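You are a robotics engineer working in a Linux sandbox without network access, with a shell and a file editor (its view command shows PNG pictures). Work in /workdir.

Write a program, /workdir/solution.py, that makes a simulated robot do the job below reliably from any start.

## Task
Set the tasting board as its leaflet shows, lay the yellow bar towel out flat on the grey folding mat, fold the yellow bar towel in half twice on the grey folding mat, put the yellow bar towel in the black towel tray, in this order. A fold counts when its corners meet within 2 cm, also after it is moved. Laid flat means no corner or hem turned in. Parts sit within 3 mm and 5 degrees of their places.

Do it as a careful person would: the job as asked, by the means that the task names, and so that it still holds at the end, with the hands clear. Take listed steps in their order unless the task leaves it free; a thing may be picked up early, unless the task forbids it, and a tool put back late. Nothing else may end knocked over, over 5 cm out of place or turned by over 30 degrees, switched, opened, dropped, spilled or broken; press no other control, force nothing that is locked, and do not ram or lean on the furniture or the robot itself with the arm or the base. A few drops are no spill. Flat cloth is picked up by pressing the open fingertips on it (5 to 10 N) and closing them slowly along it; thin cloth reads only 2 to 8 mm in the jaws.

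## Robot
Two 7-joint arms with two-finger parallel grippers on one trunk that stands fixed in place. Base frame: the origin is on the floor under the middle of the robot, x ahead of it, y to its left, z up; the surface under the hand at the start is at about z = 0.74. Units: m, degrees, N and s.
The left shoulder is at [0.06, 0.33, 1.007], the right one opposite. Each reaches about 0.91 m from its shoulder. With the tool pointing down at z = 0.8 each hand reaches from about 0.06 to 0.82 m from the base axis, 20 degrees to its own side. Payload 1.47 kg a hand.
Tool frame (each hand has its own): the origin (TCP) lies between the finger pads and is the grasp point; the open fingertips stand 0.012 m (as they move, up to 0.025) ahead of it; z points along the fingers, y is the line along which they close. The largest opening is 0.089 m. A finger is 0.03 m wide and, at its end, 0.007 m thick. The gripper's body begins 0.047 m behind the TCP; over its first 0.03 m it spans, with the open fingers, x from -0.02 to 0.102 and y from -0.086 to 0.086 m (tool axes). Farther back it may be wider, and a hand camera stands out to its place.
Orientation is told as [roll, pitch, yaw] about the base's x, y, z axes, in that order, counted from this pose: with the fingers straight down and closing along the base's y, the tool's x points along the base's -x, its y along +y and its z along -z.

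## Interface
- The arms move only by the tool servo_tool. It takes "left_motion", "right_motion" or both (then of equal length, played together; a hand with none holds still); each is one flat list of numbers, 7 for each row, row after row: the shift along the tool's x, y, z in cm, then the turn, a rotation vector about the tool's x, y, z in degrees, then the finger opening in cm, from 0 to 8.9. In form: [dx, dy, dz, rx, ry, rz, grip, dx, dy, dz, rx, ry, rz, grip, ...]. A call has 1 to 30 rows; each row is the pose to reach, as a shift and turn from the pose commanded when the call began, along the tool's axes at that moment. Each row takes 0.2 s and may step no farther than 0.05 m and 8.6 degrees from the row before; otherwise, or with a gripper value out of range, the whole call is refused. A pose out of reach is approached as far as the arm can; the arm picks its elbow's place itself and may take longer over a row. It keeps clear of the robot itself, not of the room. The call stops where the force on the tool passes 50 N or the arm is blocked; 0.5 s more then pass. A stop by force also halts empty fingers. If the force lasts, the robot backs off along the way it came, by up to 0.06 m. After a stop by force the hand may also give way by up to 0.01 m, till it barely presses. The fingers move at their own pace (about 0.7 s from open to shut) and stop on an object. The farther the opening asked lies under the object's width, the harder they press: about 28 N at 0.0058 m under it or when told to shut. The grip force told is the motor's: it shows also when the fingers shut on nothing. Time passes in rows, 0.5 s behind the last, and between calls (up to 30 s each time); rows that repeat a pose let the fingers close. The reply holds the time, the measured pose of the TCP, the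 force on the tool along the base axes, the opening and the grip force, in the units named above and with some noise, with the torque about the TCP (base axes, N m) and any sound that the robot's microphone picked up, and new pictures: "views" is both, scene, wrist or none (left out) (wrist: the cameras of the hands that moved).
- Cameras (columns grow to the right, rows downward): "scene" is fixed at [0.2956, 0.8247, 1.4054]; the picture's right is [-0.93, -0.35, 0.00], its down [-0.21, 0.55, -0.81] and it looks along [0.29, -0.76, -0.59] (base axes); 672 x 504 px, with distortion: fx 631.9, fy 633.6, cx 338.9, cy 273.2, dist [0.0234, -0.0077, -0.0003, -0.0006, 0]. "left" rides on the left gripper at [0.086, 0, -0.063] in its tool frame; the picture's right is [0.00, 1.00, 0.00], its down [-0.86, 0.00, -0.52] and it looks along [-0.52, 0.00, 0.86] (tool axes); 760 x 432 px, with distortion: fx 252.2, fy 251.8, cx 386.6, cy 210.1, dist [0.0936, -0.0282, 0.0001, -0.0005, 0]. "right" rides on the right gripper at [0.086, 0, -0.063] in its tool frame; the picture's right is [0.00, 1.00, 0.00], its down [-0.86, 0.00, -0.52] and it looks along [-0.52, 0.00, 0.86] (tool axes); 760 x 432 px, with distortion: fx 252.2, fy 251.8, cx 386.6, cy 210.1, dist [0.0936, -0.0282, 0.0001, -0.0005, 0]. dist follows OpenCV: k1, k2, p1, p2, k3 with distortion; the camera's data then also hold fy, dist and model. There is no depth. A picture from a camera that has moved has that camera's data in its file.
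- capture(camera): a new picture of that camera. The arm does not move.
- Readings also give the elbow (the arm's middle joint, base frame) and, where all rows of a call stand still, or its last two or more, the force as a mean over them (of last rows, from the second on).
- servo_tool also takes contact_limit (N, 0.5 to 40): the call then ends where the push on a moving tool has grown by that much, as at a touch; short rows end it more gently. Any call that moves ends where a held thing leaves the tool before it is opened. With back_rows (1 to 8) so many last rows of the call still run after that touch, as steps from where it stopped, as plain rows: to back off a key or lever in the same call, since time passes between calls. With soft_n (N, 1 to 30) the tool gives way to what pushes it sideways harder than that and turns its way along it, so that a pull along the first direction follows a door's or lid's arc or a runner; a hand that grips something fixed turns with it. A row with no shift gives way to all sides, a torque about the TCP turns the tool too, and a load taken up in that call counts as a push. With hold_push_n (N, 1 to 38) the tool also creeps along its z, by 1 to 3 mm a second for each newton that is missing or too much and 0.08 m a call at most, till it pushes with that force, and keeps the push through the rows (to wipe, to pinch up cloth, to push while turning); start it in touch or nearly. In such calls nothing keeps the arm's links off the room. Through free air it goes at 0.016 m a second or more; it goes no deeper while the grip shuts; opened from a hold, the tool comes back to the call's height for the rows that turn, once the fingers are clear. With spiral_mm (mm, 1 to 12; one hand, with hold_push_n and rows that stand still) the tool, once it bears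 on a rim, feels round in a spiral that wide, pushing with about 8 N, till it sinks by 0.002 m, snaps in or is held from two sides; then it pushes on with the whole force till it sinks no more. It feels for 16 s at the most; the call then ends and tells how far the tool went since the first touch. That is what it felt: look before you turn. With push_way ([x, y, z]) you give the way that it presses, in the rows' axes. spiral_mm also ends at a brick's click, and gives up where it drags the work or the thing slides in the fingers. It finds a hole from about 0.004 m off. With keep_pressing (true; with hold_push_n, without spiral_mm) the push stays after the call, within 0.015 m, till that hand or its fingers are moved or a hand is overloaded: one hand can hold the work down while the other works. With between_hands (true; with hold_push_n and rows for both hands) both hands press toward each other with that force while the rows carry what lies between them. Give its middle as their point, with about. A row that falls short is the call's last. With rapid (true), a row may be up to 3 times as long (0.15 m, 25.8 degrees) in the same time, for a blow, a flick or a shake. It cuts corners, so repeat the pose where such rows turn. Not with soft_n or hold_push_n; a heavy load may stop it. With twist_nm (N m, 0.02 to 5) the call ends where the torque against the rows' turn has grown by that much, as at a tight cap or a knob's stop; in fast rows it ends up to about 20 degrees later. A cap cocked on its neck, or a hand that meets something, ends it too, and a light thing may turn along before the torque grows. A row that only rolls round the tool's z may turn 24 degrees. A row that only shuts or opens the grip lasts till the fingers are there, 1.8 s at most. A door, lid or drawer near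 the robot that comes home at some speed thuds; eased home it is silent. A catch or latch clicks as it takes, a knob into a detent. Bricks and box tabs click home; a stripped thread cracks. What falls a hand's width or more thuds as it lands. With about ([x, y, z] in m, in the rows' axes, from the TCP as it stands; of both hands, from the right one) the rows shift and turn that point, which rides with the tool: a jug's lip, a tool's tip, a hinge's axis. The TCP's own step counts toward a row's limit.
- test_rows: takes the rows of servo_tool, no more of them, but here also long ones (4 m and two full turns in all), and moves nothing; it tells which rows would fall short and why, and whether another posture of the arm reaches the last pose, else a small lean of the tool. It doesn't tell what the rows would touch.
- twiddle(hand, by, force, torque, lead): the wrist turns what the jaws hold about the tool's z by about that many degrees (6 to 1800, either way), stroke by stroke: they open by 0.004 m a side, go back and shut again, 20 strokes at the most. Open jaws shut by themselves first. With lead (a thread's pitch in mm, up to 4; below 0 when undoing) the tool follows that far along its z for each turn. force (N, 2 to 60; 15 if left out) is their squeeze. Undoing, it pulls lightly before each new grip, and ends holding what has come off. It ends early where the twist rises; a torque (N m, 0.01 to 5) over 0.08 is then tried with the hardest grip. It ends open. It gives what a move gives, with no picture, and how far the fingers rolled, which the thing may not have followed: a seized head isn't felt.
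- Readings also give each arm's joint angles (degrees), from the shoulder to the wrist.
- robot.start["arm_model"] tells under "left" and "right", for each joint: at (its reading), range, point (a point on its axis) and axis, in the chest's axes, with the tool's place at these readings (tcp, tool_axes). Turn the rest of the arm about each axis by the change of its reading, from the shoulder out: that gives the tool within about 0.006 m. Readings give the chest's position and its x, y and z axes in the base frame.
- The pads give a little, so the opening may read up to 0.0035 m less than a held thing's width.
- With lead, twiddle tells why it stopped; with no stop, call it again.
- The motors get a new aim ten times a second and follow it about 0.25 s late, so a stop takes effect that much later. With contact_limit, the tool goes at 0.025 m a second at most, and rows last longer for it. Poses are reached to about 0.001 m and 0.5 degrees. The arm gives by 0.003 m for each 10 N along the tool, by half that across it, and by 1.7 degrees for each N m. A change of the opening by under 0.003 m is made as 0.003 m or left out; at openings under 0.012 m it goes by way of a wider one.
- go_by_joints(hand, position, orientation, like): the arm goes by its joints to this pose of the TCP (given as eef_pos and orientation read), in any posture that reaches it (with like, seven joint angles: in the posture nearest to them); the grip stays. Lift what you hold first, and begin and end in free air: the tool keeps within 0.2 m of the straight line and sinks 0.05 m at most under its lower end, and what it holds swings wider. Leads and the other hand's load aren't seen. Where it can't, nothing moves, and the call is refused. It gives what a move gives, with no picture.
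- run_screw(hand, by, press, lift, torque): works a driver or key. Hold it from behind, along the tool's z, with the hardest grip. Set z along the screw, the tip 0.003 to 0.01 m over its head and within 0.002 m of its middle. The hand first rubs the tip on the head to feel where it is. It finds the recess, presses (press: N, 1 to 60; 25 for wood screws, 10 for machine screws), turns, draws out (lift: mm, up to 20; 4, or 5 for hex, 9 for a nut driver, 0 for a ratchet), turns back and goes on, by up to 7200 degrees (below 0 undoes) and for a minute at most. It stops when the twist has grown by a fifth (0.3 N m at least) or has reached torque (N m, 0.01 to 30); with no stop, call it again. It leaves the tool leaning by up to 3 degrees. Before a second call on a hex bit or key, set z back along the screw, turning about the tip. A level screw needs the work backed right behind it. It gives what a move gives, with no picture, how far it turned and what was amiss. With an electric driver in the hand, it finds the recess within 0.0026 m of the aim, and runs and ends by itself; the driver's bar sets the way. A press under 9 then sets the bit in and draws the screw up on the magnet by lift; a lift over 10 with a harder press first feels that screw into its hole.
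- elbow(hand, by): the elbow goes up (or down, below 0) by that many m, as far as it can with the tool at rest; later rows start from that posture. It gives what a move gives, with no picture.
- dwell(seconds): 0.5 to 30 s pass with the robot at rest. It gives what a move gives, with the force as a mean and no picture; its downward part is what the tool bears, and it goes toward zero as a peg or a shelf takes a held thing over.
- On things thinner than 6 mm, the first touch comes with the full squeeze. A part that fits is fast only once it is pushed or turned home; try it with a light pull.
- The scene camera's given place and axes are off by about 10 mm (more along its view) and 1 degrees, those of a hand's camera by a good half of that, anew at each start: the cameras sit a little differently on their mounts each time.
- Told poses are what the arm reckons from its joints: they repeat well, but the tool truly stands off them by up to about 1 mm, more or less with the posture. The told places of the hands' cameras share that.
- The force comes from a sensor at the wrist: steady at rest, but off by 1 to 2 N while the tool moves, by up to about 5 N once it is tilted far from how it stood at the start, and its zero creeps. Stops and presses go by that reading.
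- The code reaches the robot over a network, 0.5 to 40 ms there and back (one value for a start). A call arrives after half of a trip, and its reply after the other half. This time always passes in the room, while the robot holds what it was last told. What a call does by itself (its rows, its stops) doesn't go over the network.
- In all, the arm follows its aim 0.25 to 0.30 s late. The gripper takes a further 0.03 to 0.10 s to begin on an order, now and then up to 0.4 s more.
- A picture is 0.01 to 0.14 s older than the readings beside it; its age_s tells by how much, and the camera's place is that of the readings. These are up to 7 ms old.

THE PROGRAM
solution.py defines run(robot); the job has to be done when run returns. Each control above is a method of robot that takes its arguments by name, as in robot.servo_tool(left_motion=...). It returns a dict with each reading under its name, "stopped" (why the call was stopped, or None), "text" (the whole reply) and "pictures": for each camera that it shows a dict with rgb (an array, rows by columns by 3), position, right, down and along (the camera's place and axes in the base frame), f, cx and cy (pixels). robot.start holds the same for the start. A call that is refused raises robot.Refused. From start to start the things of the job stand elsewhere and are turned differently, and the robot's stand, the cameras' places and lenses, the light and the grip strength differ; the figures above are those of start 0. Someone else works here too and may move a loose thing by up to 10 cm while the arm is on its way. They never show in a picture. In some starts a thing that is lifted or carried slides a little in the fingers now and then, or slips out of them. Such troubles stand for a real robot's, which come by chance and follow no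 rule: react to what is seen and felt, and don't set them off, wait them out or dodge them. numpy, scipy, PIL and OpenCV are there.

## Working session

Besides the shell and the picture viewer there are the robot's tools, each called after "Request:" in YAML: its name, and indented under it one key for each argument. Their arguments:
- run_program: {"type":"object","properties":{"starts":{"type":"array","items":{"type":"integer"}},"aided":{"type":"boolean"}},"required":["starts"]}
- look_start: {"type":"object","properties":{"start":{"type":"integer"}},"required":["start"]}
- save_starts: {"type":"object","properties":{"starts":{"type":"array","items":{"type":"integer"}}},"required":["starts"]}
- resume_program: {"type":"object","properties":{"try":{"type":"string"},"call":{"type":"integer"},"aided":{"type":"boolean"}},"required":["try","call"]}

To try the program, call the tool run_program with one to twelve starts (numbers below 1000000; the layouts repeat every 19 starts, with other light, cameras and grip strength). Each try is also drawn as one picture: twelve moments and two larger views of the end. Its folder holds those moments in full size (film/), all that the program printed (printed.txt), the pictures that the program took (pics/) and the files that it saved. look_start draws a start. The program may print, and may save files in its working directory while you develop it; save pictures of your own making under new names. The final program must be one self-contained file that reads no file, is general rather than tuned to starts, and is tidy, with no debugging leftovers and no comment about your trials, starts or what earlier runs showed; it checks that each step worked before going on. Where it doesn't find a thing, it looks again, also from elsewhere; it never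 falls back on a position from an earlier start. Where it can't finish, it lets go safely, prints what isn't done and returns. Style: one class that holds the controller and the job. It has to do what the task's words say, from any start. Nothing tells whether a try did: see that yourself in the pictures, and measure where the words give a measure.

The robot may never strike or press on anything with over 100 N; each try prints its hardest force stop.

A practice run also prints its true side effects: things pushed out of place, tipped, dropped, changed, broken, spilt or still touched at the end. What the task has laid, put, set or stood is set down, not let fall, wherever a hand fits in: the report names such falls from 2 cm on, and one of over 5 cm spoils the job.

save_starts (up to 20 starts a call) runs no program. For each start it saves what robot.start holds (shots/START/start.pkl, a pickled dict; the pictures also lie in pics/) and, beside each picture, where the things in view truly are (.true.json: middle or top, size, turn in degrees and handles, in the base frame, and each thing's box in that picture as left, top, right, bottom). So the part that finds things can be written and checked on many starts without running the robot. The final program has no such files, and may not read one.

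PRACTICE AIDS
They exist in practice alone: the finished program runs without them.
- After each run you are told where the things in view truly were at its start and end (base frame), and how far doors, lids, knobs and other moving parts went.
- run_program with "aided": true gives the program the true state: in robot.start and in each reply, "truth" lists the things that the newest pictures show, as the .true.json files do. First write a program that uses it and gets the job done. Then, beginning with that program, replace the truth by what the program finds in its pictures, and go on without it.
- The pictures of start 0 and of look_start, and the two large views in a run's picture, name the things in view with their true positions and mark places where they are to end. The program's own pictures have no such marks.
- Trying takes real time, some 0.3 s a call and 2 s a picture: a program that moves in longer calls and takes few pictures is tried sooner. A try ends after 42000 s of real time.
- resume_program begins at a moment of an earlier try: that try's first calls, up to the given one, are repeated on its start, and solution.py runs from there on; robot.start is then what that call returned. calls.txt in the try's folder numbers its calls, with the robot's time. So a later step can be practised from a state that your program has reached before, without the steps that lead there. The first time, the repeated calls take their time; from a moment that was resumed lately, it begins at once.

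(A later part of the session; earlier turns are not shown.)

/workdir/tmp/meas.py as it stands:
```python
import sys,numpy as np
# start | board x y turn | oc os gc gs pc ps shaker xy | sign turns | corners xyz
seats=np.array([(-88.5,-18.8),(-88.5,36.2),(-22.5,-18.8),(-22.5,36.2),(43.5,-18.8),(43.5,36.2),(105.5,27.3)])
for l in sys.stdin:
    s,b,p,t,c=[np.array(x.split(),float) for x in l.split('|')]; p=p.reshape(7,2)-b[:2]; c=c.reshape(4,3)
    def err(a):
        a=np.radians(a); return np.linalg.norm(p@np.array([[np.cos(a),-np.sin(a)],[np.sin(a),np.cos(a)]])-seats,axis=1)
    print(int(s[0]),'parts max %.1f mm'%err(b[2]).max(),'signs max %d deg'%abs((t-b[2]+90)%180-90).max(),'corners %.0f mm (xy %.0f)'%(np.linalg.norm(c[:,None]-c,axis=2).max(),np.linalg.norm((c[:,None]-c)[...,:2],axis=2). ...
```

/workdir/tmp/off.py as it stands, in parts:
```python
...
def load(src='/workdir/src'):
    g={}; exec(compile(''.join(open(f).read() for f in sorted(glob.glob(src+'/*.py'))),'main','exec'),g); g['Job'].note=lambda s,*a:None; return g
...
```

```bash
cd /workdir && python tmp/meas.py <<'E'
608|520 165 -94|509 254 563 250 503 189 558 184 499 123 553 119 539 58|-95 85 86|785 318 749 788 317 746 784 316 746 786 313 745
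609|484 150 -95|473 239 528 236 468 173 523 170 463 108 517 104 503 43|-95 -94 -95|741 364 747 744 363 746 739 361 745 740 355 745
610|488 146 -96|480 235 534 229 472 170 527 164 466 104 521 98 505 37|84 -96 84|729 364 754 730 360 753 734 363 749 738 358 745
611|471 235 -89|451 323 505 324 452 256 507 258 454 190 508 192 501 130|-89 -89 91|731 361 755 732 355 754 733 361 748 739 353 745
613|411 177 -83|382 262 437 269 390 196 445 204 398 132 452 138 450 76|-83 97 -83|680 416 749 681 416 747 679 417 746 681 415 745
616|469 150 88|484 61 429 63 486 127 431 129 488 192 434 195 445 256|-92 -92 -92|737 366 753 737 364 752 742 359 746 745 357 745
622|489 162 -85|463 248 517 253 469 183 523 187 475 117 530 122 527 59|-84 95 95|738 360 752 738 360 747 737 359 746 735 355 745
623|445 192 77|443 103 390 115 457 167 404 179 473 230 420 243 442 301|-103 77 76|691 417 752 691 415 751 689 415 747 688 412 745
624|489 273 92|510 185 456 183 508 250 453 249 507 317 452 315 459 377|92 92 92|733 365 750 736 363 746 740 359 746 742 358 745
625|494 201 -89|475 289 529 290 476 224 530 224 476 158 531 158 523 96|91 -89 -90|733 365 753 733 364 751 735 365 747 740 358 745
626|480 327 -89|460 415 514 416 460 349 515 350 462 283 518 284 510 222|-89 -89 -89|737 465 754 736 465 752 739 464 747 739 462 745
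E
ls runs/203_start621/pics/*.png | xargs -n1 basename | tr '\n' ' '; cat src/60_towel.py | sed -n '1,80p;106,400p'
```

```text
608 parts max 1.7 mm signs max 1 deg corners 6 mm (xy 5)
609 parts max 1.5 mm signs max 1 deg corners 9 mm (xy 9)
610 parts max 1.8 mm signs max 0 deg corners 14 mm (xy 11)
611 parts max 1.6 mm signs max 0 deg corners 15 mm (xy 11)
613 parts max 1.1 mm signs max 0 deg corners 4 mm (xy 3)
616 parts max 1.5 mm signs max 0 deg corners 14 mm (xy 12)
622 parts max 1.6 mm signs max 1 deg corners 9 mm (xy 6)
623 parts max 1.7 mm signs max 1 deg corners 9 mm (xy 6)
624 parts max 1.3 mm signs max 0 deg corners 12 mm (xy 11)
625 parts max 1.5 mm signs max 1 deg corners 13 mm (xy 10)
626 parts max 1.1 mm signs max 0 deg corners 10 mm (xy 4)
000_left.png 000_right.png 000_scene.png 005_left.png 008_left.png 011_left.png 014_left.png 016_left.png 019_left.png 021_left.png 025_left.png 029_left.png 036_left.png 041_left.png 051_left.png 055_left.png 058_left.png 065_left.png 074_left.png 078_left.png 081_left.png 087_left.png 097_left.png 100_left.png 104_left.png 110_left.png 119_left.png 122_left.png 126_left.png 132_left.png 141_left.png 144_left.png 147_left.png 153_left.png 162_left.png 165_left.png 169_left.png 174_left.png 183_left.png 186_left.png 189_left.png 191_left.png 194_left.png 196_left.png 198_right.png 201_right.png 204_right.png 206_right.png 208_right.png 211_right.png 215_left.png 223_right.png 245_right.png 248_right.png 256_left.png 273_right.png 275_right.png 296_right.png 298_right.png 300_left.png 301_right.png 313_right.png 315_right.png 320_left.png 327_right.png 342_right.png 344_right.png 349_left.png 356_right.png 371_right.png 373_right.png 386_right.png 388_right.png 392_left.png 400_right.png 418_right.png 420_right.png 440_right.png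 442_right.png 457_right.png 459_right.png 469_right.png 471_right.png 475_left.png 482_right.png 490_right.png 506_right.png 508_right.png 521_right.png 523_right.png 530_right.png 532_right.png 547_right.png 549_right.png 552_right.png 559_left.png 575_right.png 577_right.png 597_right.png 599_right.png 613_right.png 615_right.png 
    # ------------------------------------------------------------------ handling cloth

    def holds(self, hand):
        return self.grip[hand] == 0 and self.width(hand) > 0.0008

    def clear_way(self, hand):
        self.travel({other: REST[other] for other in HANDS if other != hand})

    def hover(self, spots, width, clear=0.93):
        """Bring hands over their (place, yaw), at a height for a close look."""
        if not self.travel({hand: aim(xy, 0.86, yaw) for hand, (xy, yaw) in spots.items()}, clear, width):
            raise RuntimeError('a hand does not reach the towel')

    def touch_down(self, spots, width):
        """Set the fingertips of each hand on the cloth at its (place, yaw)."""
        def fingers(hand, up):
            return aim(spots[hand][0], TABLE + tip_length(width) + up, spots[hand][1])

        self.move({hand: [fingers(hand, 0.06), fingers(hand, 0.025)] for hand in spots}, grip=width)
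        for hand in spots:
            if norm(self.pose(hand)[:2] - spots[hand][0]) > 0.005 or not self.feel(hand, fingers(hand, -0.01), 2):
                raise RuntimeError('a hand does not reach the towel')

    def work_fingers(self, outward, widths, **options):
        """Take the fingers through some openings. Toward a hand's heading, only the finger on that side moves."""
        self.play({hand: [(self.shifted(hand, (0, 0) if way is None else (width - widths[0]) / 2 * unit(way)), width)
                          for width in widths] for hand, way in outward.items()}, **options)

    def gather(self, spots, span, force, outward=None):
        """Press the open fingertips on the cloth and close them slowly along it."""
        self.touch_down(spots, span)
        self.work_fingers(dict.fromkeys(spots, outward), (span, *np.linspace(span, 0.013, int(span / 0.007)), 0, 0, 0),
                          hold_push_n=force)
        self.move({hand: [self.shifted(hand, up=0.008)] for hand in spots}, rest=1)
        self.note('gather', [round(self.width(hand) * 1000, 1) for hand in spots])
        return min(map(self.width, spots))

    def pinch(self, hand, edge, inward, yaw, depth, force):
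        """Pin the cloth with one fingertip, that deep inside an edge, and sweep the edge up to it with the other."""
        span = depth + 0.01
        return self.gather({hand: (edge + (depth - span / 2) * unit(inward), yaw)}, span, force, inward + 180)

    def release(self, outward, span=0.05):
        """Open toward each hand's heading, so that the pinched cloth springs flat, and rise."""
        self.work_fingers(outward, (0, *np.linspace(0.013, span, 4), span, span))
        self.move({hand: [self.shifted(hand, up=0.08)] for hand in outward}, pace=0.02)

    def slide(self, hand, xy, shift, force):
        """Press the open fingertips on the towel at a place, and shift it as it lies."""
        spot = {hand: (xy, easy_yaw(hand, xy) + wrap(heading(shift) - easy_yaw(hand, xy), 180))}
        self.clear_way(hand)
        self.hover(spot, 0.06)
        self.touch_down(spot, 0.06)
        self.play(self.steps({hand: [self.told[hand], self.shifted(hand, shift)]}, pace=0.008), hold_push_n=force)
        self.go(hand, self.shifted(hand, up=0.08), pace=0.02)

    def sweep(self, ways, **options):
        """Move hands that hold the towel. If one loses it they go on; False once neither has it."""
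        for _ in range(3):
            if self.move(ways, **options) or not any(map(self.holds, ways)):
                break
            lead = next(iter(ways))
            last = np.argmin([norm(pose[:3] - self.told[lead][:3]) for pose in ways[lead]])
            ways = {hand: way[min(last + 1, len(way) - 1):] for hand, way in ways.items()}
        return any(map(self.holds, ways))

    def let_go(self):
        """Set down whatever the hands hold, and draw them back."""
        for hand in HANDS:
            if self.holds(hand) or (self.held and hand == LEFT):
                low = np.clip(self.told[hand][2], 0.78, 0.87)
                self.go(hand, aim(self.told[hand], low, self.told[hand][3]), pace=0.02)
                self.feel(hand, aim(self.told[hand], 0.76, self.told[hand][3]), 2)
                self.go(hand, grip=0.06, rest=4)
        self.held = None
        self.travel(REST)

    # ------------------------------------------------------------------ laying the towel out

                self.go(LEFT, fingers(-0.015, 0.79), fingers(-0.015, 0.9))
            self.set_board()
            if there and self.board_end() > self.mat[1, 3] + 0.17:
                return
        raise RuntimeError('the board covers the mat')

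    def has_room(self, hand, xy, spare=0.0):
        """Whether the hand can pinch at this place, or could once it is shifted by some spare distance."""
        return (0.17 < norm(xy - SHOULDER[hand]) < REACH + spare and xy[0] > self.mat[0, 3] - MAT_TO_EDGE
                and clearance(self.tray, TRAY_HALF, xy) > max(0.028 - spare, 0)
                and clearance(self.board, (0.14, 0.08), xy) > 0)

    def pair_plan(self, pair):
        """How to lift the towel by two corners, and what that is worth.

        The plan names the hem between them, the hand that goes first, how far it draws the other corner
        into reach, the hand that still falls short if any, and each hand's first and last yaw.
        """
        line = pair[LEFT]['tip'] - pair[RIGHT]['tip']
        swing = wrap(90 - heading(line))
        arms = [np.linspace(SHOULDER[hand], pair[hand]['tip'], 20) for hand in HANDS]
        worth = pair[LEFT]['score'] * pair[RIGHT]['score'] * (1 - abs(swing) / 900) * (abs(swing) < 125)
        worth *= ramp(norm(arms[0][:, None] - arms[1], axis=2).min(), 0.08, 0.14)
        for hem, length, gain in (('long', LENGTH, 3), ('short', BREADTH, 1.2)):
            if all(corner['score'] > 0.4 and abs(wrap(corner[hem] - heading(-SIDE[hand] * line))) < 20
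                   for hand, corner in pair.items()):
                worth *= gain if abs(norm(line) - length) < 0.06 else 0.5
        if norm(line) > LENGTH + 0.03 or all(self.was_laid(corner, 0.07) for corner in pair.values()):
            worth *= 0.5
        hem = 'long' if norm(line) > 0.3 else 'short'
        first, second = sorted(HANDS, key=lambda hand: pair[hand]['tip'][0])
        draws = np.outer(np.arange(0, 0.09 if norm(line) > 0.25 else 0.01, 0.01), SIDE[first] * unit(heading(line)))
        far = norm(pair[second]['tip'] + draws - SHOULDER[second], axis=1)
        draw = draws[np.maximum(far, REACH - 0.004).argmin()]
        short = first if norm(pair[first]['tip'] - SHOULDER[first]) > REACH else second if far.min() > REACH else None
        yaws = {}
        for hand, corner in pair.items():
            easy = easy_yaw(hand, corner['tip'])
            bend = 90 * np.sign(wrap(corner[hem] - diagonal(corner)))
            turn = swing + wrap(-135 * SIDE[hand] - diagonal(corner) - bend - swing)
            last = min(vec(225, 45)[:1 + (hem == 'long')] * SIDE[hand], key=lambda last: abs(last - turn - easy))
            yaws[hand] = last - turn, last
            worth *= (abs(last - turn - easy) < 160) * (0.93 if bend * SIDE[hand] > 0 else 1)
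        return {'worth': worth * (0.8 if short else 1), 'pair': pair, 'hem': hem, 'order': (first, second),
                'draw': draw, 'short': short, 'yaws': yaws}

    def take_corner(self, hand, corner, yaw, slack=0.03):
        """Pinch a corner, after a close look that finds it within some slack of its place."""
        inward = diagonal(corner)
        for depth in (0.036, 0.042):
            self.hover({hand: (corner['tip'] + 0.012 * unit(inward), yaw)}, depth + 0.01, clear=0.93 * (depth < 0.04))
            chart = self.see_close(hand)
            tips = [self.tip(chart, corner['tip'], inward, slack + 0.02)]
            if corner['on top']:
                tips = [seen['tip'] for seen in (*self.corners(chart), corner)
                        if abs(wrap(seen['long'] - corner['long'])) < 30]
            tips = [tip for tip in tips if norm(tip - corner['tip']) < slack]
            self.note('corner', hand, corner['tip'], tips)
            if not tips:
                break
            if self.pinch(hand, tips[0], inward, yaw, depth, 5) > 0.0016:
                return
            self.release({hand: inward + 180})
        raise RuntimeError('a corner of the towel is missed')

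    def take_pair(self, plan):
        """Pinch a corner with each hand. The first one makes way for the second, or draws it into reach."""
        pair, (first, second) = plan['pair'], plan['order']
        line = pair[first]['tip'] - pair[second]['tip']
        away = unit(heading(line))
        self.clear_way(first)
        self.take_corner(first, pair[first], plan['yaws'][first][0])
        taken = self.shifted(first)
        if norm(line) < 0.25:
            self.go(first, aim(taken[:2] + 0.02 * away, 0.78, taken[3], -30 * away))
        else:
            self.go(first, self.shifted(first, plan['draw'], 0.015), pace=0.015)
        try:
            self.take_corner(second, {**pair[second], 'tip': pair[second]['tip'] + plan['draw']},
                             plan['yaws'][second][0], 0.03 + 0.7 * norm(plan['draw']))
        except RuntimeError:
            self.travel({second: REST[second]})
            self.go(first, taken, pace=0.015)
            self.release({first: diagonal(pair[first]) + 180})
            raise

    def tauten(self, hang, gap):
        """Draw the hands apart till the hem between them pulls. Returns the gap at which it is just slack."""
        def pull():
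            return (self.reading['right_force'][1] - self.reading['left_force'][1]) / 2

        slack = pull()
        while gap < LENGTH + 0.03 and all(map(self.holds, HANDS)) and pull() - slack < 0.7:
            gap += 0.006
            self.move({hand: [hang(hand, gap)] for hand in HANDS}, rest=2)
        self.note('taut', gap, pull() - slack)
        return gap - 0.002 - 0.002 * np.clip(pull() - slack, 0, 4)

    def spread(self, yaws, hem):
        """Lift the towel by what the hands hold till it hangs free, and draw it down flat toward the robot."""
        def station(hand, gap, share):
            """A hand's pose on the slope, from 1 at its top to 0 at its end."""
            x, y = self.towel_place()
            if hem == 'long':
                drop, lean, end = 0.255, 28, (x - 0.11, y)
            else:
                drop, lean, end = 0.38, 60, (max(0.28, x - 0.15), min(y + 0.05, -0.13))
            back, up, lean = (np.interp(share, (0, 0.1, 0.8, 0.95, 1), values) for values in (
                (0, 0.03, drop - 0.025, drop + 0.06, drop + 0.06),
                (0.008, 0.025, drop - 0.035, drop + 0.01, drop + 0.03),
                (0, 0, 0.9 * lean, lean, lean)))
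            inward = 12 * (hem == 'short') * min(1, 5 * up)
            return aim(vec(*end) + (back, SIDE[hand] * gap / 2), 0.766 + up, yaws[hand], (lean, -SIDE[hand] * inward))

        def lift(hand, share, rise):
            start, end = self.told[hand], station(hand, gap, 1)
            pose = start + (end - start) * (share, share, rise, share, rise, share)
            if len(yaws) == 2:
                line = self.told[LEFT][:2] - self.told[RIGHT][:2]
                way = heading(line) + share * wrap(90 - heading(line))
                turned = unit(way) * (norm(line) + share * (gap - norm(line)))
                pose[:2] += SIDE[hand] / 2 * (turned - (1 - share) * line - share * vec(0, gap))
            return pose

        gap = 0.2 if hem == 'short' else min(norm(self.told[LEFT][:2] - self.told[RIGHT][:2]), 0.35)
        course = (0, 0.2), (0.15, 0.65), (0.4, 0.85), (0.7, 0.95), (1, 1)
        if not self.sweep({hand: [lift(hand, *knot) for knot in course] for hand in yaws}, pace=0.03, rest=4):
            return
        if all(map(self.holds, HANDS)):
            gap = self.tauten(lambda hand, gap: station(hand, gap, 1), gap)
            hem = 'long' if gap > 0.32 else 'short'
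        slopes = {hand: [station(hand, gap, share) for share in (1, 0.95, 0.8, 0.1, 0)] for hand in yaws}
        if self.sweep(slopes, pace=0.03):
            self.release({hand: 135 * SIDE[hand] for hand in yaws if self.holds(hand)})

    def inside(self, chart, hand):
        """The places well inside the outline that a hand can work at: those with room around them, if there are any."""
        depth = ndimage.distance_transform_edt(chart['cloth']) * CELL
        places = [place for place in self.places(depth > min(0.035, 0.7 * depth.max()))[::10]
                  if norm(place - SHOULDER[hand]) < REACH and abs(clearance(self.tray, TRAY_HALF, place)) > 0.045]
        return [place for place in places if self.has_room(hand, place)] or places

    def shove(self, chart, hand, tip, way, distance):
        """Slide the towel as it lies along a heading, with the fingers just ahead of a corner."""
        shift = distance * unit(way)
        xy = min(self.inside(chart, hand), key=lambda place: norm(place - tip - 0.06 * unit(way)), default=None)
        if xy is None:
            return self.fetch(chart)
        self.slide(hand, xy, shift, 6)
        self.laid_corners = [corner + shift for corner in self.laid_corners]

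    def fetch(self, chart):
        """Pick the towel up anywhere with one hand, and draw it out on the mat."""
        hand = LEFT if chart['middle'][1] > 0 else RIGHT
        places = self.inside(chart, hand)
        if not len(places):
            raise RuntimeError('the towel is out of reach')
        spot = {hand: (places[self.dice.integers(len(places))], 225 * SIDE[hand])}
        self.clear_way(hand)
        self.hover(spot, 0.05)
        self.gather(spot, 0.05, 6)
        self.spread({hand: 225 * SIDE[hand]}, 'short')

    def stroke(self, corner, under):
        """Smooth a curled corner outward with shut fingers. One that curls under is first rolled inward."""
        def fingers(depth, up):
            return tipped(vec(*corner['tip'] + depth * unit(inward), TABLE + up), yaw, -lean * unit(inward))

        inward = diagonal(corner)
        hand = LEFT if corner['tip'][1] > self.mat[1, 3] else RIGHT
        lean = 15 * ramp(norm(corner['tip'] - SHOULDER[hand]), 0.24, 0.2)
        yaw = easy_yaw(hand, corner['tip']) + wrap(inward + 90 - easy_yaw(hand, corner['tip']), 180)
        self.travel({**REST, hand: fingers(0.004 if under else 0.045, 0.06)}, grip=0)
        if under:
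            self.go(hand, fingers(0.004, 0.02), pace=0.02)
            self.feel(hand, fingers(0.025, -0.008), 2)
            up = self.told[hand][2] - fingers(0, 0)[2]
            way = [fingers(0.035, up), fingers(0.012 - corner['blunt'], up)]
            self.play(self.steps({hand: way}, pace=0.005), hold_push_n=3)
        else:
            self.go(hand, fingers(0.045, 0.006), pace=0.02)
            self.go(hand, fingers(0.002, 0.006), pace=0.006)
            self.feel(hand, fingers(0.002, -0.01), 5)
        self.go(hand, self.shifted(hand, up=0.06), pace=0.02)

    def unfurl(self, chart, corner):
        """Slide the near hem over the table's edge and back, which opens a corner of it that is folded under."""
        xy = vec(corner['tip'][0] + 0.7 * corner['blunt'] + 0.07, chart['middle'][1])
        brink = vec(self.mat[0, 3] - MAT_TO_EDGE + 0.045, self.towel_place()[1])
        self.slide(RIGHT, xy, brink - xy, 4)
        self.slide(RIGHT, brink + (0.08, 0), vec(1.4 * corner['blunt'] + 0.08, 0), 4)

    def lies_open(self, chart, slack):
        """Whether the whole towel lies along the mat and on it."""
        beyond = max(clearance(self.mat, MAT_HALF, corner['tip']) for corner in self.quad(chart))
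        return abs(self.misfit(chart, BREADTH, LENGTH)).max() < slack and beyond < 0.012

    def open_further(self, chart, chance):
        """Take one step toward the open towel; chance is how much the choice of corners is left to the dice."""
        corners = self.likely_corners(chart)
        self.note('corners', [(c['tip'], round(float(c['score']), 2)) for c in corners[:6]])
        pairs = [dict(zip(HANDS, two)) for two in itertools.permutations(corners, 2)]
        plans = [self.pair_plan(pair) for pair in pairs
                 if all(self.has_room(hand, corner['tip'], 0.07) for hand, corner in pair.items())]
        plan = max(plans, key=lambda plan: plan['worth'] * (1 - chance * self.dice.random()), default={'worth': 0})
        if plan['worth'] < 0.05:
            self.note('fetch')
            return self.fetch(chart)
        self.note('pair', {k: v for k, v in plan.items() if k != 'pair'}, [c['tip'] for c in plan['pair'].values()])
        for hand, corner in plan['pair'].items():
            tip, back = corner['tip'], SHOULDER[hand] - corner['tip']
            if hand == plan['short']:
                return self.shove(chart, hand, tip, heading(back), norm(back) - REACH + 0.015)
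            if clearance(self.tray, TRAY_HALF, tip) < 0.028:
                return self.shove(chart, hand, tip, heading(tip - self.tray[:2, 3]), 0.03)
        self.take_pair(plan)
        self.spread({hand: plan['yaws'][hand][1] for hand in HANDS}, plan['hem'])
        self.laid_corners = [self.told[hand][:2] for hand in HANDS if plan['pair'][hand]['score'] > 0.6]

    def lay_out(self):
        """Lay the towel out flat on the mat and return its chart.

        A pinched corner stays curled, which hardly shows from above if it stands up,
        so those on the right are always stroked.
        """
        strokes, slid = 0, False
        for turn in itertools.count():
            chart = self.see_towel(self.towel_place() + (0.12, 0.03))
            if self.board_end() < self.mat[1, 3] + 0.17:
                self.make_room()
            corners = self.quad(chart)
            curled = {i: corner for i, corner in enumerate(corners)
                      if corner['blunt'] > (0.0035, 0.006, 0.012)[strokes] or i > 1 and not strokes}
            flap = max(corners[0], corners[3], key=lambda corner: corner['blunt'])
            stuck = not slid and flap['blunt'] > (np.inf, 0.014, 0.0065)[strokes]
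            self.note('flat?', 'blunt', vec(*[c['blunt'] for c in self.quad(chart)]) * 1000, 'misfit', self.misfit(chart, BREADTH, LENGTH) * 1000)
            if self.lies_open(chart, 0.018) and not (curled or stuck):
                return chart
            if turn == 14:
                raise RuntimeError('the towel does not lie flat')
            try:
                if self.lies_open(chart, 0.045) and stuck:
                    slid = True
                    self.unfurl(chart, flap)
                elif self.lies_open(chart, 0.045) and curled and strokes < 2:
                    strokes += 1
                    for i, corner in curled.items():
                        self.stroke(corner, (i == 0) == (strokes == 1))
                else:
                    strokes, slid = 0, False
                    self.open_further(chart, 0.8 * ramp(turn, 3, 8))
            except RuntimeError as error:
                self.note('mishap', error)
                self.let_go()
```

View /workdir/runs/203_start621/film.png

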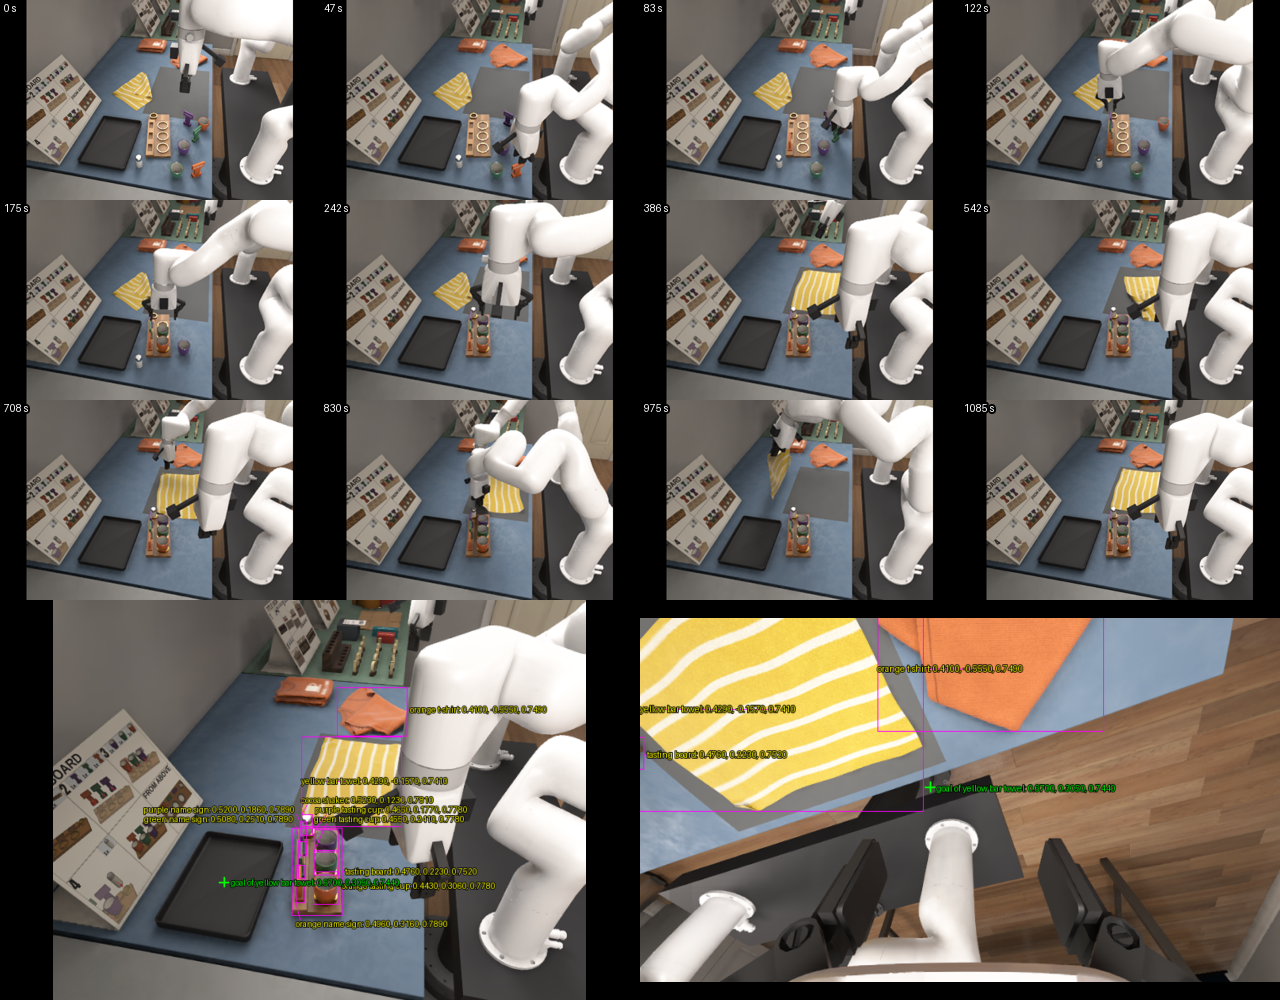

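```bash
cd /workdir && cat > tmp/seq.py <<'E'
import sys,glob,json,cv2,os,numpy as np
def lev(f,area=((.17,.77),(-.47,.17)),cell=.0018):
    c=json.load(open(f[:-3]+'json')); c=c.get('camera',c); im=cv2.imread(f)
    xs,ys=(np.arange(a,b,cell/2)[::-1] for a,b in area); P=np.stack(np.broadcast_arrays(xs[:,None],ys[None],.743),-1)-c['position']
    s=P@np.array([c['right'],c['down'],c['along']]).T; x,y=s[...,0]/s[...,2],s[...,1]/s[...,2]; r=np.minimum(x*x+y*y,3); g=1+c['dist'][0]*r+c['dist'][1]*r*r
    o=cv2.remap(im,np.float32(c.get('f',c.get('fx'))*x*g+c['cx']),np.float32(c['fy']*y*g+c['cy']),cv2.INTER_LINEAR)
    return cv2.resize(o,None,fx=.5,fy=.5,interpolation=cv2.INTER_AREA)
T=[]
for n in sys.argv[2:]:
    f=glob.glob('%s/pics/%03d_*.png'%(sys.argv[1],int(n)))[0]
    im=lev(f); cv2.putText(im,n,(3,12),0,.4,(0,0,255),1); T.append(im)
while len(T)%5: T.append(T[0]*0)
cv2.imwrite('tmp/a.png',np.vstack([np.hstack(T[i:i+5]) for i in range(0,len(T),5)]))
E
python tmp/seq.py runs/203_start621 211 248 275 298 315 344 373 388 420 442 459 471 508 523 532 549 577 599 615; sed -n 1,134p src/50_cloth.py
```

```text
    # ------------------------------------------------------------------ seeing the towel

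    def chart(self, view, height=0.003):
        """The towel as a view shows it, seen from above: maps of cloth, stripe and what is shown, and its outline."""
        def blur(image, size):
            return cv2.GaussianBlur(image.astype(np.float32), (0, 0), size / CELL)

        things = self.others() + [(BOARD_BULK, self.board)]
        shown = self.level(view, view['free'] & ~self.shadow(view, things, 0), TOWEL_AREA, height, CELL) > 0.99
        x, y = (np.arange(*span, CELL) - middle for span, middle in zip(TOWEL_AREA, self.mat[:2, 3]))
        on_table = np.outer(x > -MAT_HALF[0], y < MAT_TO_END)
        red, green, blue = cv2.split(self.level(view, view['image'], TOWEL_AREA, height, CELL))
        brightest = np.percentile(view['image'], 99.5, (0, 1))
        glare = np.minimum(red / brightest[0], green / brightest[1]) > np.maximum(blue / brightest[2] - 0.03, 0.9)
        glare &= shown & on_table
        tint = blur(yellowness(red, green, blue), 0.001) * (red > 0.8 * green) * shown
        deepest = np.maximum(ndimage.maximum_filter(blur(tint, 0.003), 21), np.where(glare, 0.06, 0.11))
        yellow = ramp(tint / deepest, 0.25, 0.75)
        core = ndimage.binary_opening(yellow > np.where(glare, 0.3, 0.9), iterations=2)
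        near = blur(core, 0.008)
        light = np.minimum(*(colour * near / (blur(colour * core, 0.008) + 1e-3) for colour in (red, green)))
        stripe = ramp(light, 0.8, 0.96) * (1 - yellow) * (near > 0.03) * shown
        labels, count = ndimage.label(ndimage.binary_closing((yellow + stripe > 0.5) | glare, iterations=2))
        inside = ndimage.binary_erosion(labels, iterations=3) & (stripe > 0.8)
        worth = on_table * np.where(y < -MAT_HALF[1], 0.1, 1) * CELL ** 2   # In glare, other cloth looks much the same.
        sizes = np.minimum(*(ndimage.sum(part * worth, labels, range(1, count + 1)) for part in (core, 6 * inside)))
        if not count or sizes.max() < 0.002:
            return None
        cloth = ndimage.binary_fill_holes(labels == sizes.argmax() + 1)
        rim, clear = cloth & ~ndimage.binary_erosion(cloth), ndimage.binary_erosion(shown, iterations=2)
        return {'cloth': cloth, 'stripe': np.float32(stripe * cloth), 'area': cloth.sum() * CELL ** 2,
                'rim': self.places(rim), 'free rim': self.places(rim & clear), 'middle': self.places(cloth).mean(0),
                'whole': clear[rim].mean() > 0.97}

    @staticmethod
    def places(mask):
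        return np.argwhere(mask) * CELL + np.array(TOWEL_AREA)[:, 0]

    def read(self, chart, layer, points):
        """The values of a chart's layer at places on the table."""
        return self.sample(chart[layer], ((points - np.array(TOWEL_AREA)[:, 0]) / CELL)[..., ::-1])

    def corners(self, chart):
        """The towel's own corners that lie open, told from folds by how the stripes end; the surest first.

        Each has its tip, the headings of its long and short hem, and a score.
        """
        def mean(layer, start, end, offsets):
            return np.max([self.read(chart, layer, ends[:, None] + np.linspace((start, v), (end, v), 7) @ axes).mean(1)
                           for v in offsets], 0)

        stripe = cv2.GaussianBlur(chart['stripe'], (0, 0), 1.5)
        slope = (cv2.Sobel(stripe, -1, 0, 1) + 1j * cv2.Sobel(stripe, -1, 1, 0)) ** 2
        grain = np.degrees(np.angle(-ndimage.gaussian_filter(slope, 4)))[stripe > 0.7] / 2
        longs = np.tile(np.r_[grain, grain + 180], 2)
        shorts = longs + np.repeat((90, -90), len(longs) // 2)
        axes = np.stack([unit(longs).T, unit(shorts).T], 1)
        ends = np.tile(self.places(stripe > 0.7), (4, 1)) - 0.022 * axes[:, 0]
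        if not len(ends):
            return []
        scores = np.prod([ramp(mean(layer, *lines), wrong, right) for layer, wrong, right, *lines in CORNER], 0)
        beyond = mean('cloth', -0.016, -0.008, [0, 0.02]), mean('cloth', 0.005, 0.05, [-0.032])
        scores *= 1 - 0.7 * abs(beyond[0] - beyond[1])
        corners = []
        while scores.max() > 0.2:
            i = scores.argmax()
            near = norm(ends - ends[i], axis=1) < 0.03
            alike = near & (scores > 0.8 * scores[i]) & ((axes * axes[i]).sum((1, 2)) > 1.8)
            tip = ends[alike].mean(0) - 0.0145 * axes[i, 1]
            on_top = min(beyond[0][i], beyond[1][i]) > 0.5
            corners.append({'tip': tip if on_top else self.tip(chart, tip, (longs[i] + shorts[i]) / 2, 0.025),
                            'long': longs[i], 'short': shorts[i], 'score': scores[i], 'on top': on_top})
            scores[near] = 0
        return corners

    @staticmethod
    def tip(chart, near, inward, radius):
        """The point of the outline near a place that stands out farthest against a heading."""
        rim = chart['rim'][norm(chart['rim'] - near, axis=1) < radius]
        if not len(rim):
            return near
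        depth = rim @ unit(inward)
        return rim[depth < depth.min() + 0.002].mean(0) - 0.002 * unit(inward)

    @staticmethod
    def edge(chart, near, inward, rim='free rim'):
        """Where the outline crosses a heading within 3 cm of a place."""
        depth, aside = ((chart[rim] - near) @ unit(way) for way in (inward, inward + 90))
        depth = depth[(abs(depth) < 0.03) & (abs(aside) < 0.015)]
        if len(depth) < 4:
            raise RuntimeError('the towel is not where it was')
        return near + (np.median(depth) - CELL / 2) * unit(inward)

    def end(self, chart, corner, inset):
        """The point of the short edge at a corner that lies that far from the long hem."""
        along = 0.03 * unit(corner['long'])
        hem = self.edge(chart, corner['tip'] + along, corner['short'])
        return self.edge(chart, hem - along + inset * unit(corner['short']), corner['long'], 'rim')

    def peak(self, chart, inward):
        """The outline's foremost point against a heading, as a corner, with how much blunter than square it is."""
        tip = self.tip(chart, chart['middle'], inward, 1)
        depth, aside = ((chart['rim'] - tip) @ unit(way) for way in (inward, inward + 90))
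        blunt = max(np.ptp(aside[depth < 0.01]) / 2 - 0.01, np.ptp(aside[depth < 0.02]) / 2 - 0.024)
        return {'tip': tip, 'long': inward + 45, 'short': inward - 45, 'blunt': blunt,
                'score': ramp(blunt, 0.06, 0), 'on top': False}

    def quad(self, chart):
        """The four corners of the outline: near left, far left, far right, near right."""
        turn = wrap(cv2.minAreaRect(chart['rim'].astype(np.float32))[2], 90)
        corners = [self.peak(chart, turn + inward) for inward in (-45, -135, 135, 45)]
        for i, corner in enumerate(corners):
            sides = sorted((corners[k]['tip'] - corner['tip'] for k in (i - 1, i - 3)), key=norm)
            corner.update(short=heading(sides[0]), long=heading(sides[1]), score=max(corner['score'], 0.6))
        return corners

    def was_laid(self, corner, slack):
        """Whether a hand has last let go of a corner near this one."""
        return any(norm(corner['tip'] - tip) < slack for tip in self.laid_corners)

    def likely_corners(self, chart):
        """The corners that show as such, and the points of the outline, which may be corners that are rolled up."""
        if min(abs(self.misfit(chart, *sides)).max() for sides in ((BREADTH, LENGTH), (LENGTH, BREADTH))) < 0.05:
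            return self.quad(chart)
        corners = [{**corner, 'score': corner['score'] ** (4 if corner['on top'] else 0.6)}
                   for corner in self.corners(chart)]
        corners = [corner for corner in corners if corner['score'] > 0.66]
        for peak in sorted((self.peak(chart, inward) for inward in range(0, 360, 10)), key=lambda peak: peak['blunt']):
            if all(norm(peak['tip'] - corner['tip']) > 0.05 for corner in corners):
                peak['score'] *= 0.9 if self.was_laid(peak, 0.045) else 0.4
                corners += [peak, {**peak, 'long': peak['short'], 'short': peak['long']}]
        return corners
```

View /workdir/tmp/a.png

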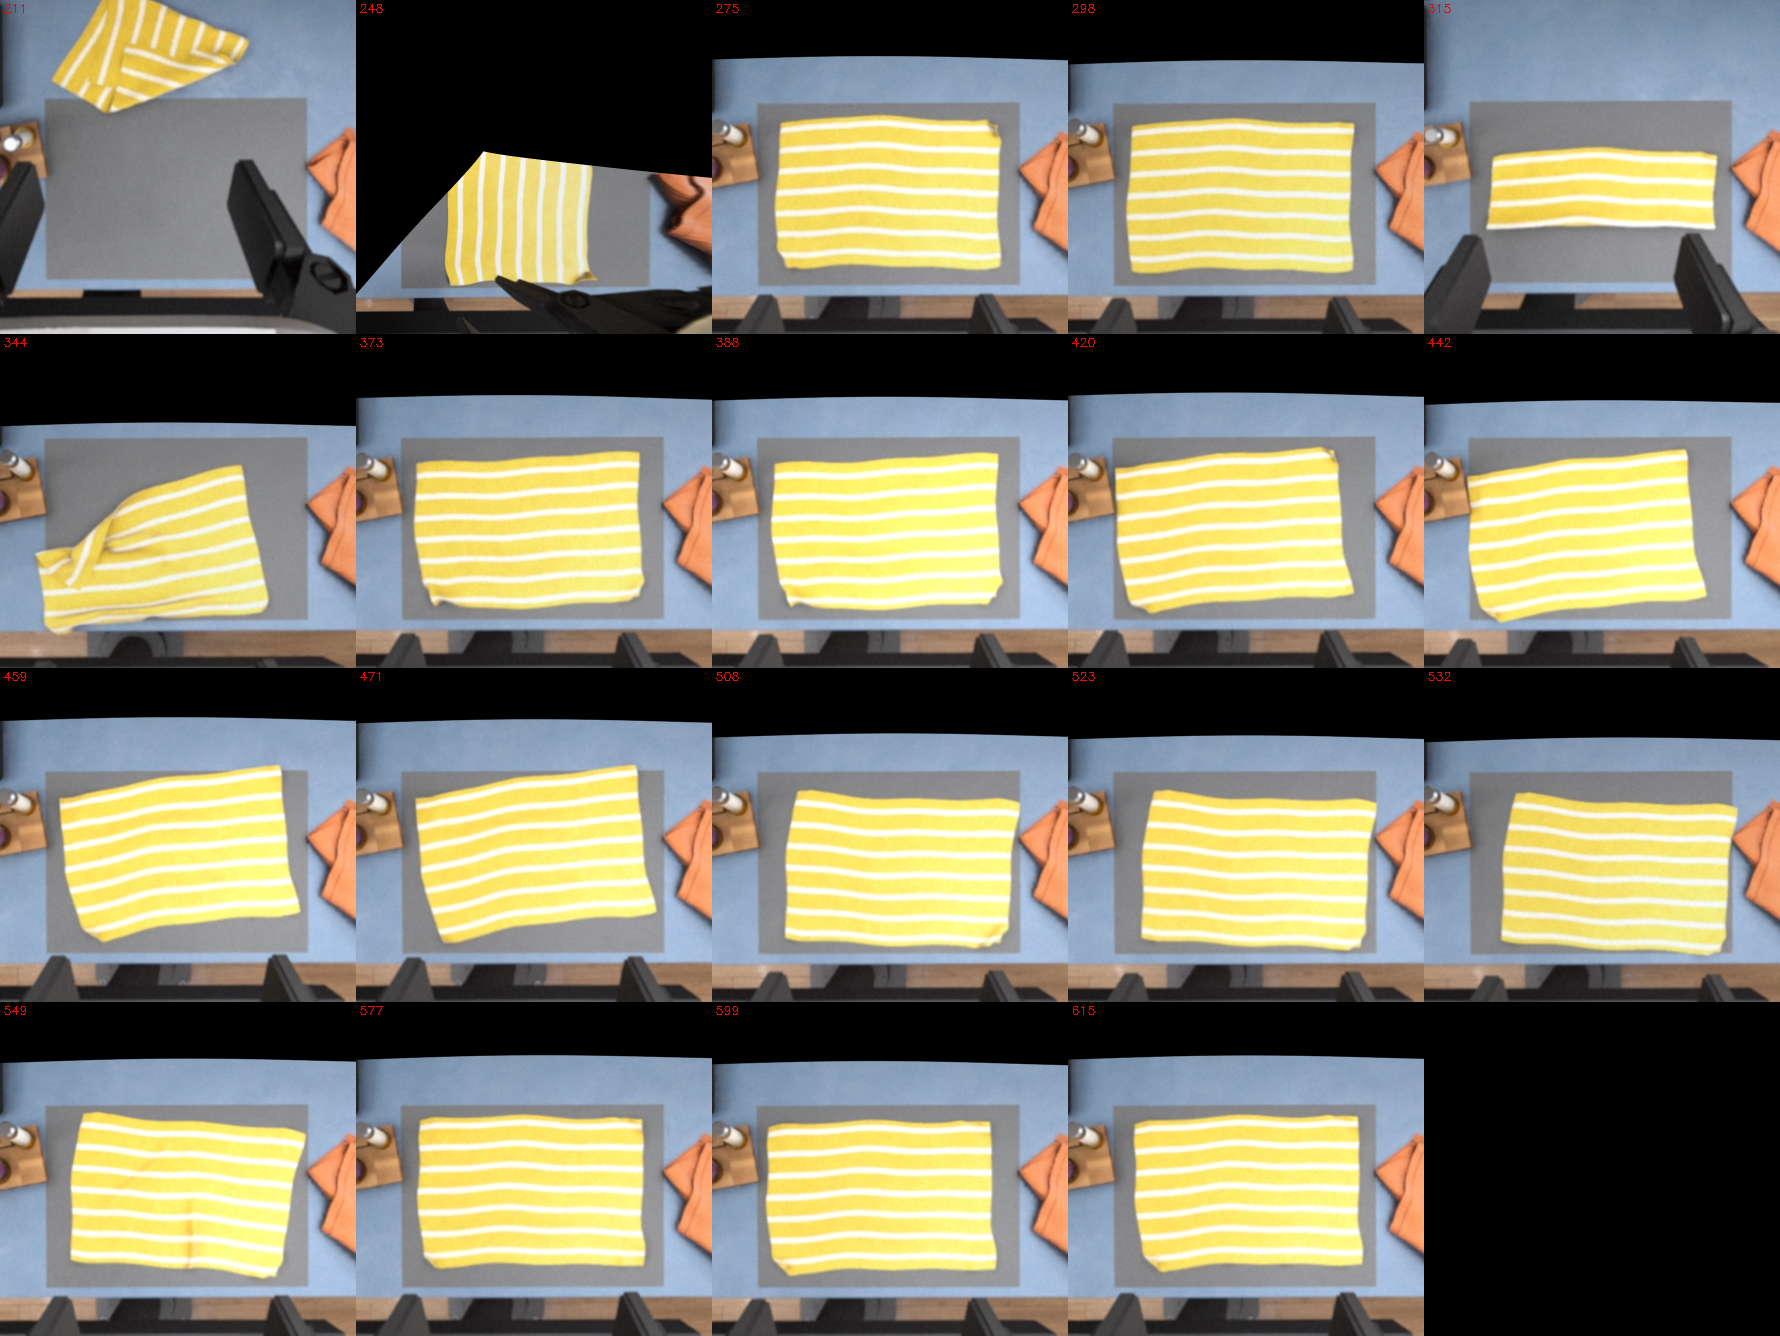

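```bash
cd /workdir && sed -n 134,200p src/50_cloth.py; cat dev/dbg.py | head -120; ls tmp/*.py | tr '\n' ' '; awk 'NR>=262 && NR<=290' runs/203_start621/calls.txt | cut -c1-110; cat tmp/lv.py
```

```text
    def misfit(self, chart, breadth, length):
        """How far the outline's sides and area are from those of a rectangle that lies across the robot's front."""
        tips = np.array([corner['tip'] for corner in self.quad(chart)])
        sides = norm(tips - np.roll(tips, -1, 0), axis=1)
        bulge = (chart['area'] - cv2.contourArea(tips.astype(np.float32))) / length
        return np.r_[sides - (breadth, length, breadth, length), bulge]

    def see_close(self, hand, height=0.003):
        """Chart what the hand's camera shows of the towel."""
        chart = self.chart(self.look(hand), height)
        if chart is None:
            raise RuntimeError('the towel is not where it was')
        return chart

    def look_down(self, hand, xy, height=1.1):
        """A view from above of a place, with the other hand out of the way."""
        offset = xy - (0.1, 0) - SHOULDER[hand]
        over = aim(SHOULDER[hand] + offset * min(1, 0.68 / norm(offset)), height, 180 * SIDE[hand], (25, 0))
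        self.travel({**REST, hand: over}, grip=OPEN)
        return self.look(hand)

    def see_towel(self, near, height=0.003):
        """Chart the whole towel. It is looked for near a place first, then all over the table."""
        for place in (near, *(self.mat[:2, 3] + shift for shift in ((0.2, 0), (0, 0), (0.15, -0.25), (0.15, 0.3)))):
            for _ in range(3):
                view = self.look_down(RIGHT if place[1] < 0.1 else LEFT, place)
                if not self.fit_board([view], slide=4):
                    self.note('board moved?')
                    self.survey([])
                chart = self.chart(view, height)
                if chart is None:
                    break
                if chart['whole'] or norm(chart['middle'] - place) < 0.03:
                    return chart
                place = chart['middle']
        raise RuntimeError('cannot find the towel')

    def find_tray(self):
        """Find the tray: where it was last or beyond the board, else all around there."""
        near = self.board[:2, 3] + (0.2, 0.05) if self.tray is None else self.tray[:2, 3]
        for shift in ((0, 0), (0, 0.12), (0, -0.12), (-0.1, 0.25), (0.1, -0.25)):
            pose = self.find_flat([self.look_down(LEFT, near + shift)], TRAY, 0.3)
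            if pose is not None:
                self.tray = pose
                return
        raise RuntimeError('cannot find the tray')

    def calibrate_right(self):
        """Fit the right hand's camera to the board and the mat, as the left one has found them."""
        views = []
        for *shift, yaw, lean in ((0.1, 0.06, -90, 0), (0.08, -0.05, -180, 20),
                                  (0.12, 0.14, -180, 25), (0.1, -0.08, -270, 0)):
            self.travel({**REST, RIGHT: aim(self.mat[:2, 3] + shift, 1.07, yaw, (lean, 0))}, grip=OPEN)
            views.append(self.look(RIGHT))
        lines = [carry(pose, line) for shape, pose in ((BOARD, self.board), (MAT, self.mat)) for line in shape['lines']]
        self.calibrate(views, {'solids': [], 'step': 0.006, 'lines': lines}, np.eye(4), np.zeros(6))
"Records every call so that a try can be replayed offline."
import pickle, numpy as np, os, glob, traceback, time
np.set_printoptions(precision=3,suppress=True,linewidth=220)
def log(*a):
    with open('log.txt','a') as f: print(*[round(x,3) if isinstance(x,float) else x for x in a],file=f)
class Rec:
    def __init__(s,r):
        s.r=r; s.Refused=r.Refused; s.start=r.start; s.n=0; os.makedirs('rec',exist_ok=True); s.save('start',{},r.start)
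    job=None
    def save(s,name,kw,out):
        pickle.dump((name,kw,dict(out)),open('rec/%04d_%s.pkl'%(s.n,name),'wb'))
        if s.job and name=='capture': pickle.dump({k:v for k,v in s.job.__dict__.items() if k not in('robot','reading')},open('rec/state_%04d.pkl'%s.n,'wb'))
        s.n+=1
    def __getattr__(s,name):
        def f(**kw):
            out=getattr(s.r,name)(**kw); s.save(name,kw,out)
            if name=='capture':
                t=[t for t in out.get('truth') or [] if 'towel' in t['name'] and 'own_corners' in t]
                if t:
                    c=np.array(t[0]['own_corners']); d=[np.linalg.norm(c[a]-c[b]) for a,b in ((0,1),(3,2),(0,3),(1,2),(0,2),(1,3))]
                    t=[str(np.round(c*1000).astype(int).tolist()).replace(' ',''),'top',int(t[0]['top_z']*1000),'open',t[0]['lies_open'],'d',*[int(x*1000) for x in d]]
                log('#%d look'%(s.n-1),kw['camera'],*t)
            elif name=='servo_tool':
                ex=[l for l in out['text'].split('\n') if ':' not in l or len(l)>110]
                if ex and 'as much as was asked' not in ex[0] and 'contact_limit' not in kw: log('#%d !!'%(s.n-1),str(ex)[:300])
            elif name=='test_rows' and 'short' in out['text']: log('#%d test'%(s.n-1),out['text'].replace('\n',' ')[:400])
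            return out
        return f
def launch(robot,step=None):
    src=''.join(open(f).read() for f in sorted(glob.glob('/workdir/src/*.py'))); open('main.py','w').write(src)
    g={}; exec(compile(src,'main.py','exec'),g); g['Job'].note=lambda s,*a:log('  t%.0f'%s.reading['time_s'],*a); g['print']=lambda *a:(log('PRINT',*a),print(*a))
    try:
        r=Rec(robot); j=r.job=g['Job'](r)
        if step: step(j,g)
        else: j.run()
    except Exception as e: log(traceback.format_exc()); print('EXC',repr(e)[:100])
def trial(robot,text):
    "Run the text with src and dev/x.py in its namespace; j is the job."
    def step(j,g):
        g.update(j=j,log=log); exec(compile(open('/workdir/dev/x.py').read(),'x.py','exec'),g); exec(compile(text,'trial','exec'),g)
    launch(robot,step)
tmp/60_old.py tmp/70_straddle.py tmp/after.py tmp/b.py tmp/bl.py tmp/board_share.py tmp/c1.py tmp/c2.py tmp/c3.py tmp/c4.py tmp/calls.py tmp/ch.py tmp/cl.py tmp/cr.py tmp/cs.py tmp/ds.py tmp/e.py tmp/e1.py tmp/e2.py tmp/e3.py tmp/e4.py tmp/e5.py tmp/ed.py tmp/edge.py tmp/final.py tmp/final_v1.py tmp/final_v2.py tmp/final_v3.py tmp/final_v4.py tmp/final_v5.py tmp/g1.py tmp/g2.py tmp/g3.py tmp/g4.py tmp/g5.py tmp/hs.py tmp/j.py tmp/j1.py tmp/jt.py tmp/lay.py tmp/ld.py tmp/leaf.py tmp/lev.py tmp/lev2.py tmp/lint.py tmp/lv.py tmp/meas.py tmp/mont.py tmp/mv.py tmp/nips.py tmp/o1.py tmp/o2.py tmp/off.py tmp/pics.py tmp/reg.py tmp/reg2.py tmp/reg3.py tmp/rp.py tmp/scene_tray.py tmp/seq.py tmp/show.py tmp/sk.py tmp/ss.py tmp/st.py tmp/st2.py tmp/st3.py tmp/stages.py tmp/sv.py tmp/t1.py tmp/t10.py tmp/t11.py tmp/t12.py tmp/t2.py tmp/t3.py tmp/t4.py tmp/t5.py tmp/t6.py tmp/t7.py tmp/t8.py tmp/t9.py tmp/tab.py tmp/tag.py tmp/tops.py tmp/tr.py tmp/trail.py tmp/v1.py tmp/zc.py 262 445.8 s servo_tool
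263 447.9 s servo_tool
264 450.1 s servo_tool
265 458.9 s servo_tool
266 459.8 s servo_tool
267 464.8 s servo_tool
268 468.9 s servo_tool
269 471.1 s servo_tool
270 473.3 s servo_tool
271 478.0 s servo_tool
272 478.0 s capture
273 480.1 s servo_tool
274 480.1 s capture
275 483.7 s servo_tool
276 485.2 s go_by_joints
277 489.4 s servo_tool
278 489.4 s capture
279 491.1 s servo_tool
280 493.1 s servo_tool
281 495.7 s servo_tool
282 496.6 s servo_tool
283 498.2 s servo_tool
284 501.6 s servo_tool
285 501.6 s capture
286 503.3 s servo_tool
287 505.4 s servo_tool
288 507.9 s servo_tool
289 508.9 s servo_tool
290 514.4 s servo_tool
import sys,glob,json,cv2,os,numpy as np
def lev(f,area,cell):
    c=json.load(open(f[:-3]+'json')); c=c.get('camera',c); im=cv2.imread(f)
    xs,ys=(np.arange(a,b,cell)[::-1] for a,b in area); P=np.stack(np.broadcast_arrays(xs[:,None],ys[None],.748),-1)-c['position']
    s=P@np.array([c['right'],c['down'],c['along']]).T; x,y=s[...,0]/s[...,2],s[...,1]/s[...,2]; r=np.minimum(x*x+y*y,3); g=1+c['dist'][0]*r+c['dist'][1]*r*r
    return cv2.remap(im,np.float32(c.get('f',c.get('fx'))*x*g+c['cx']),np.float32(c['fy']*y*g+c['cy']),cv2.INTER_CUBIC)
r=sys.argv[1]; T=[]
for a in sys.argv[2:]:
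    n,x,y=a.split(','); x,y=float(x),float(y)
    f=glob.glob(r+'/pics/%s_*.png'%n)[0]
    im=lev(f,((x-.12,x+.12),(y-.16,y+.16)),.0008)[:300,:400]; im=np.ascontiguousarray(im); cv2.putText(im,n,(3,12),0,.5,(0,0,255),1); T.append(im)
while len(T)%4: T.append(T[0]*0)
cv2.imwrite('tmp/a.png',np.vstack([np.hstack(T[i:i+4]) for i in range(0,len(T),4)]))
```

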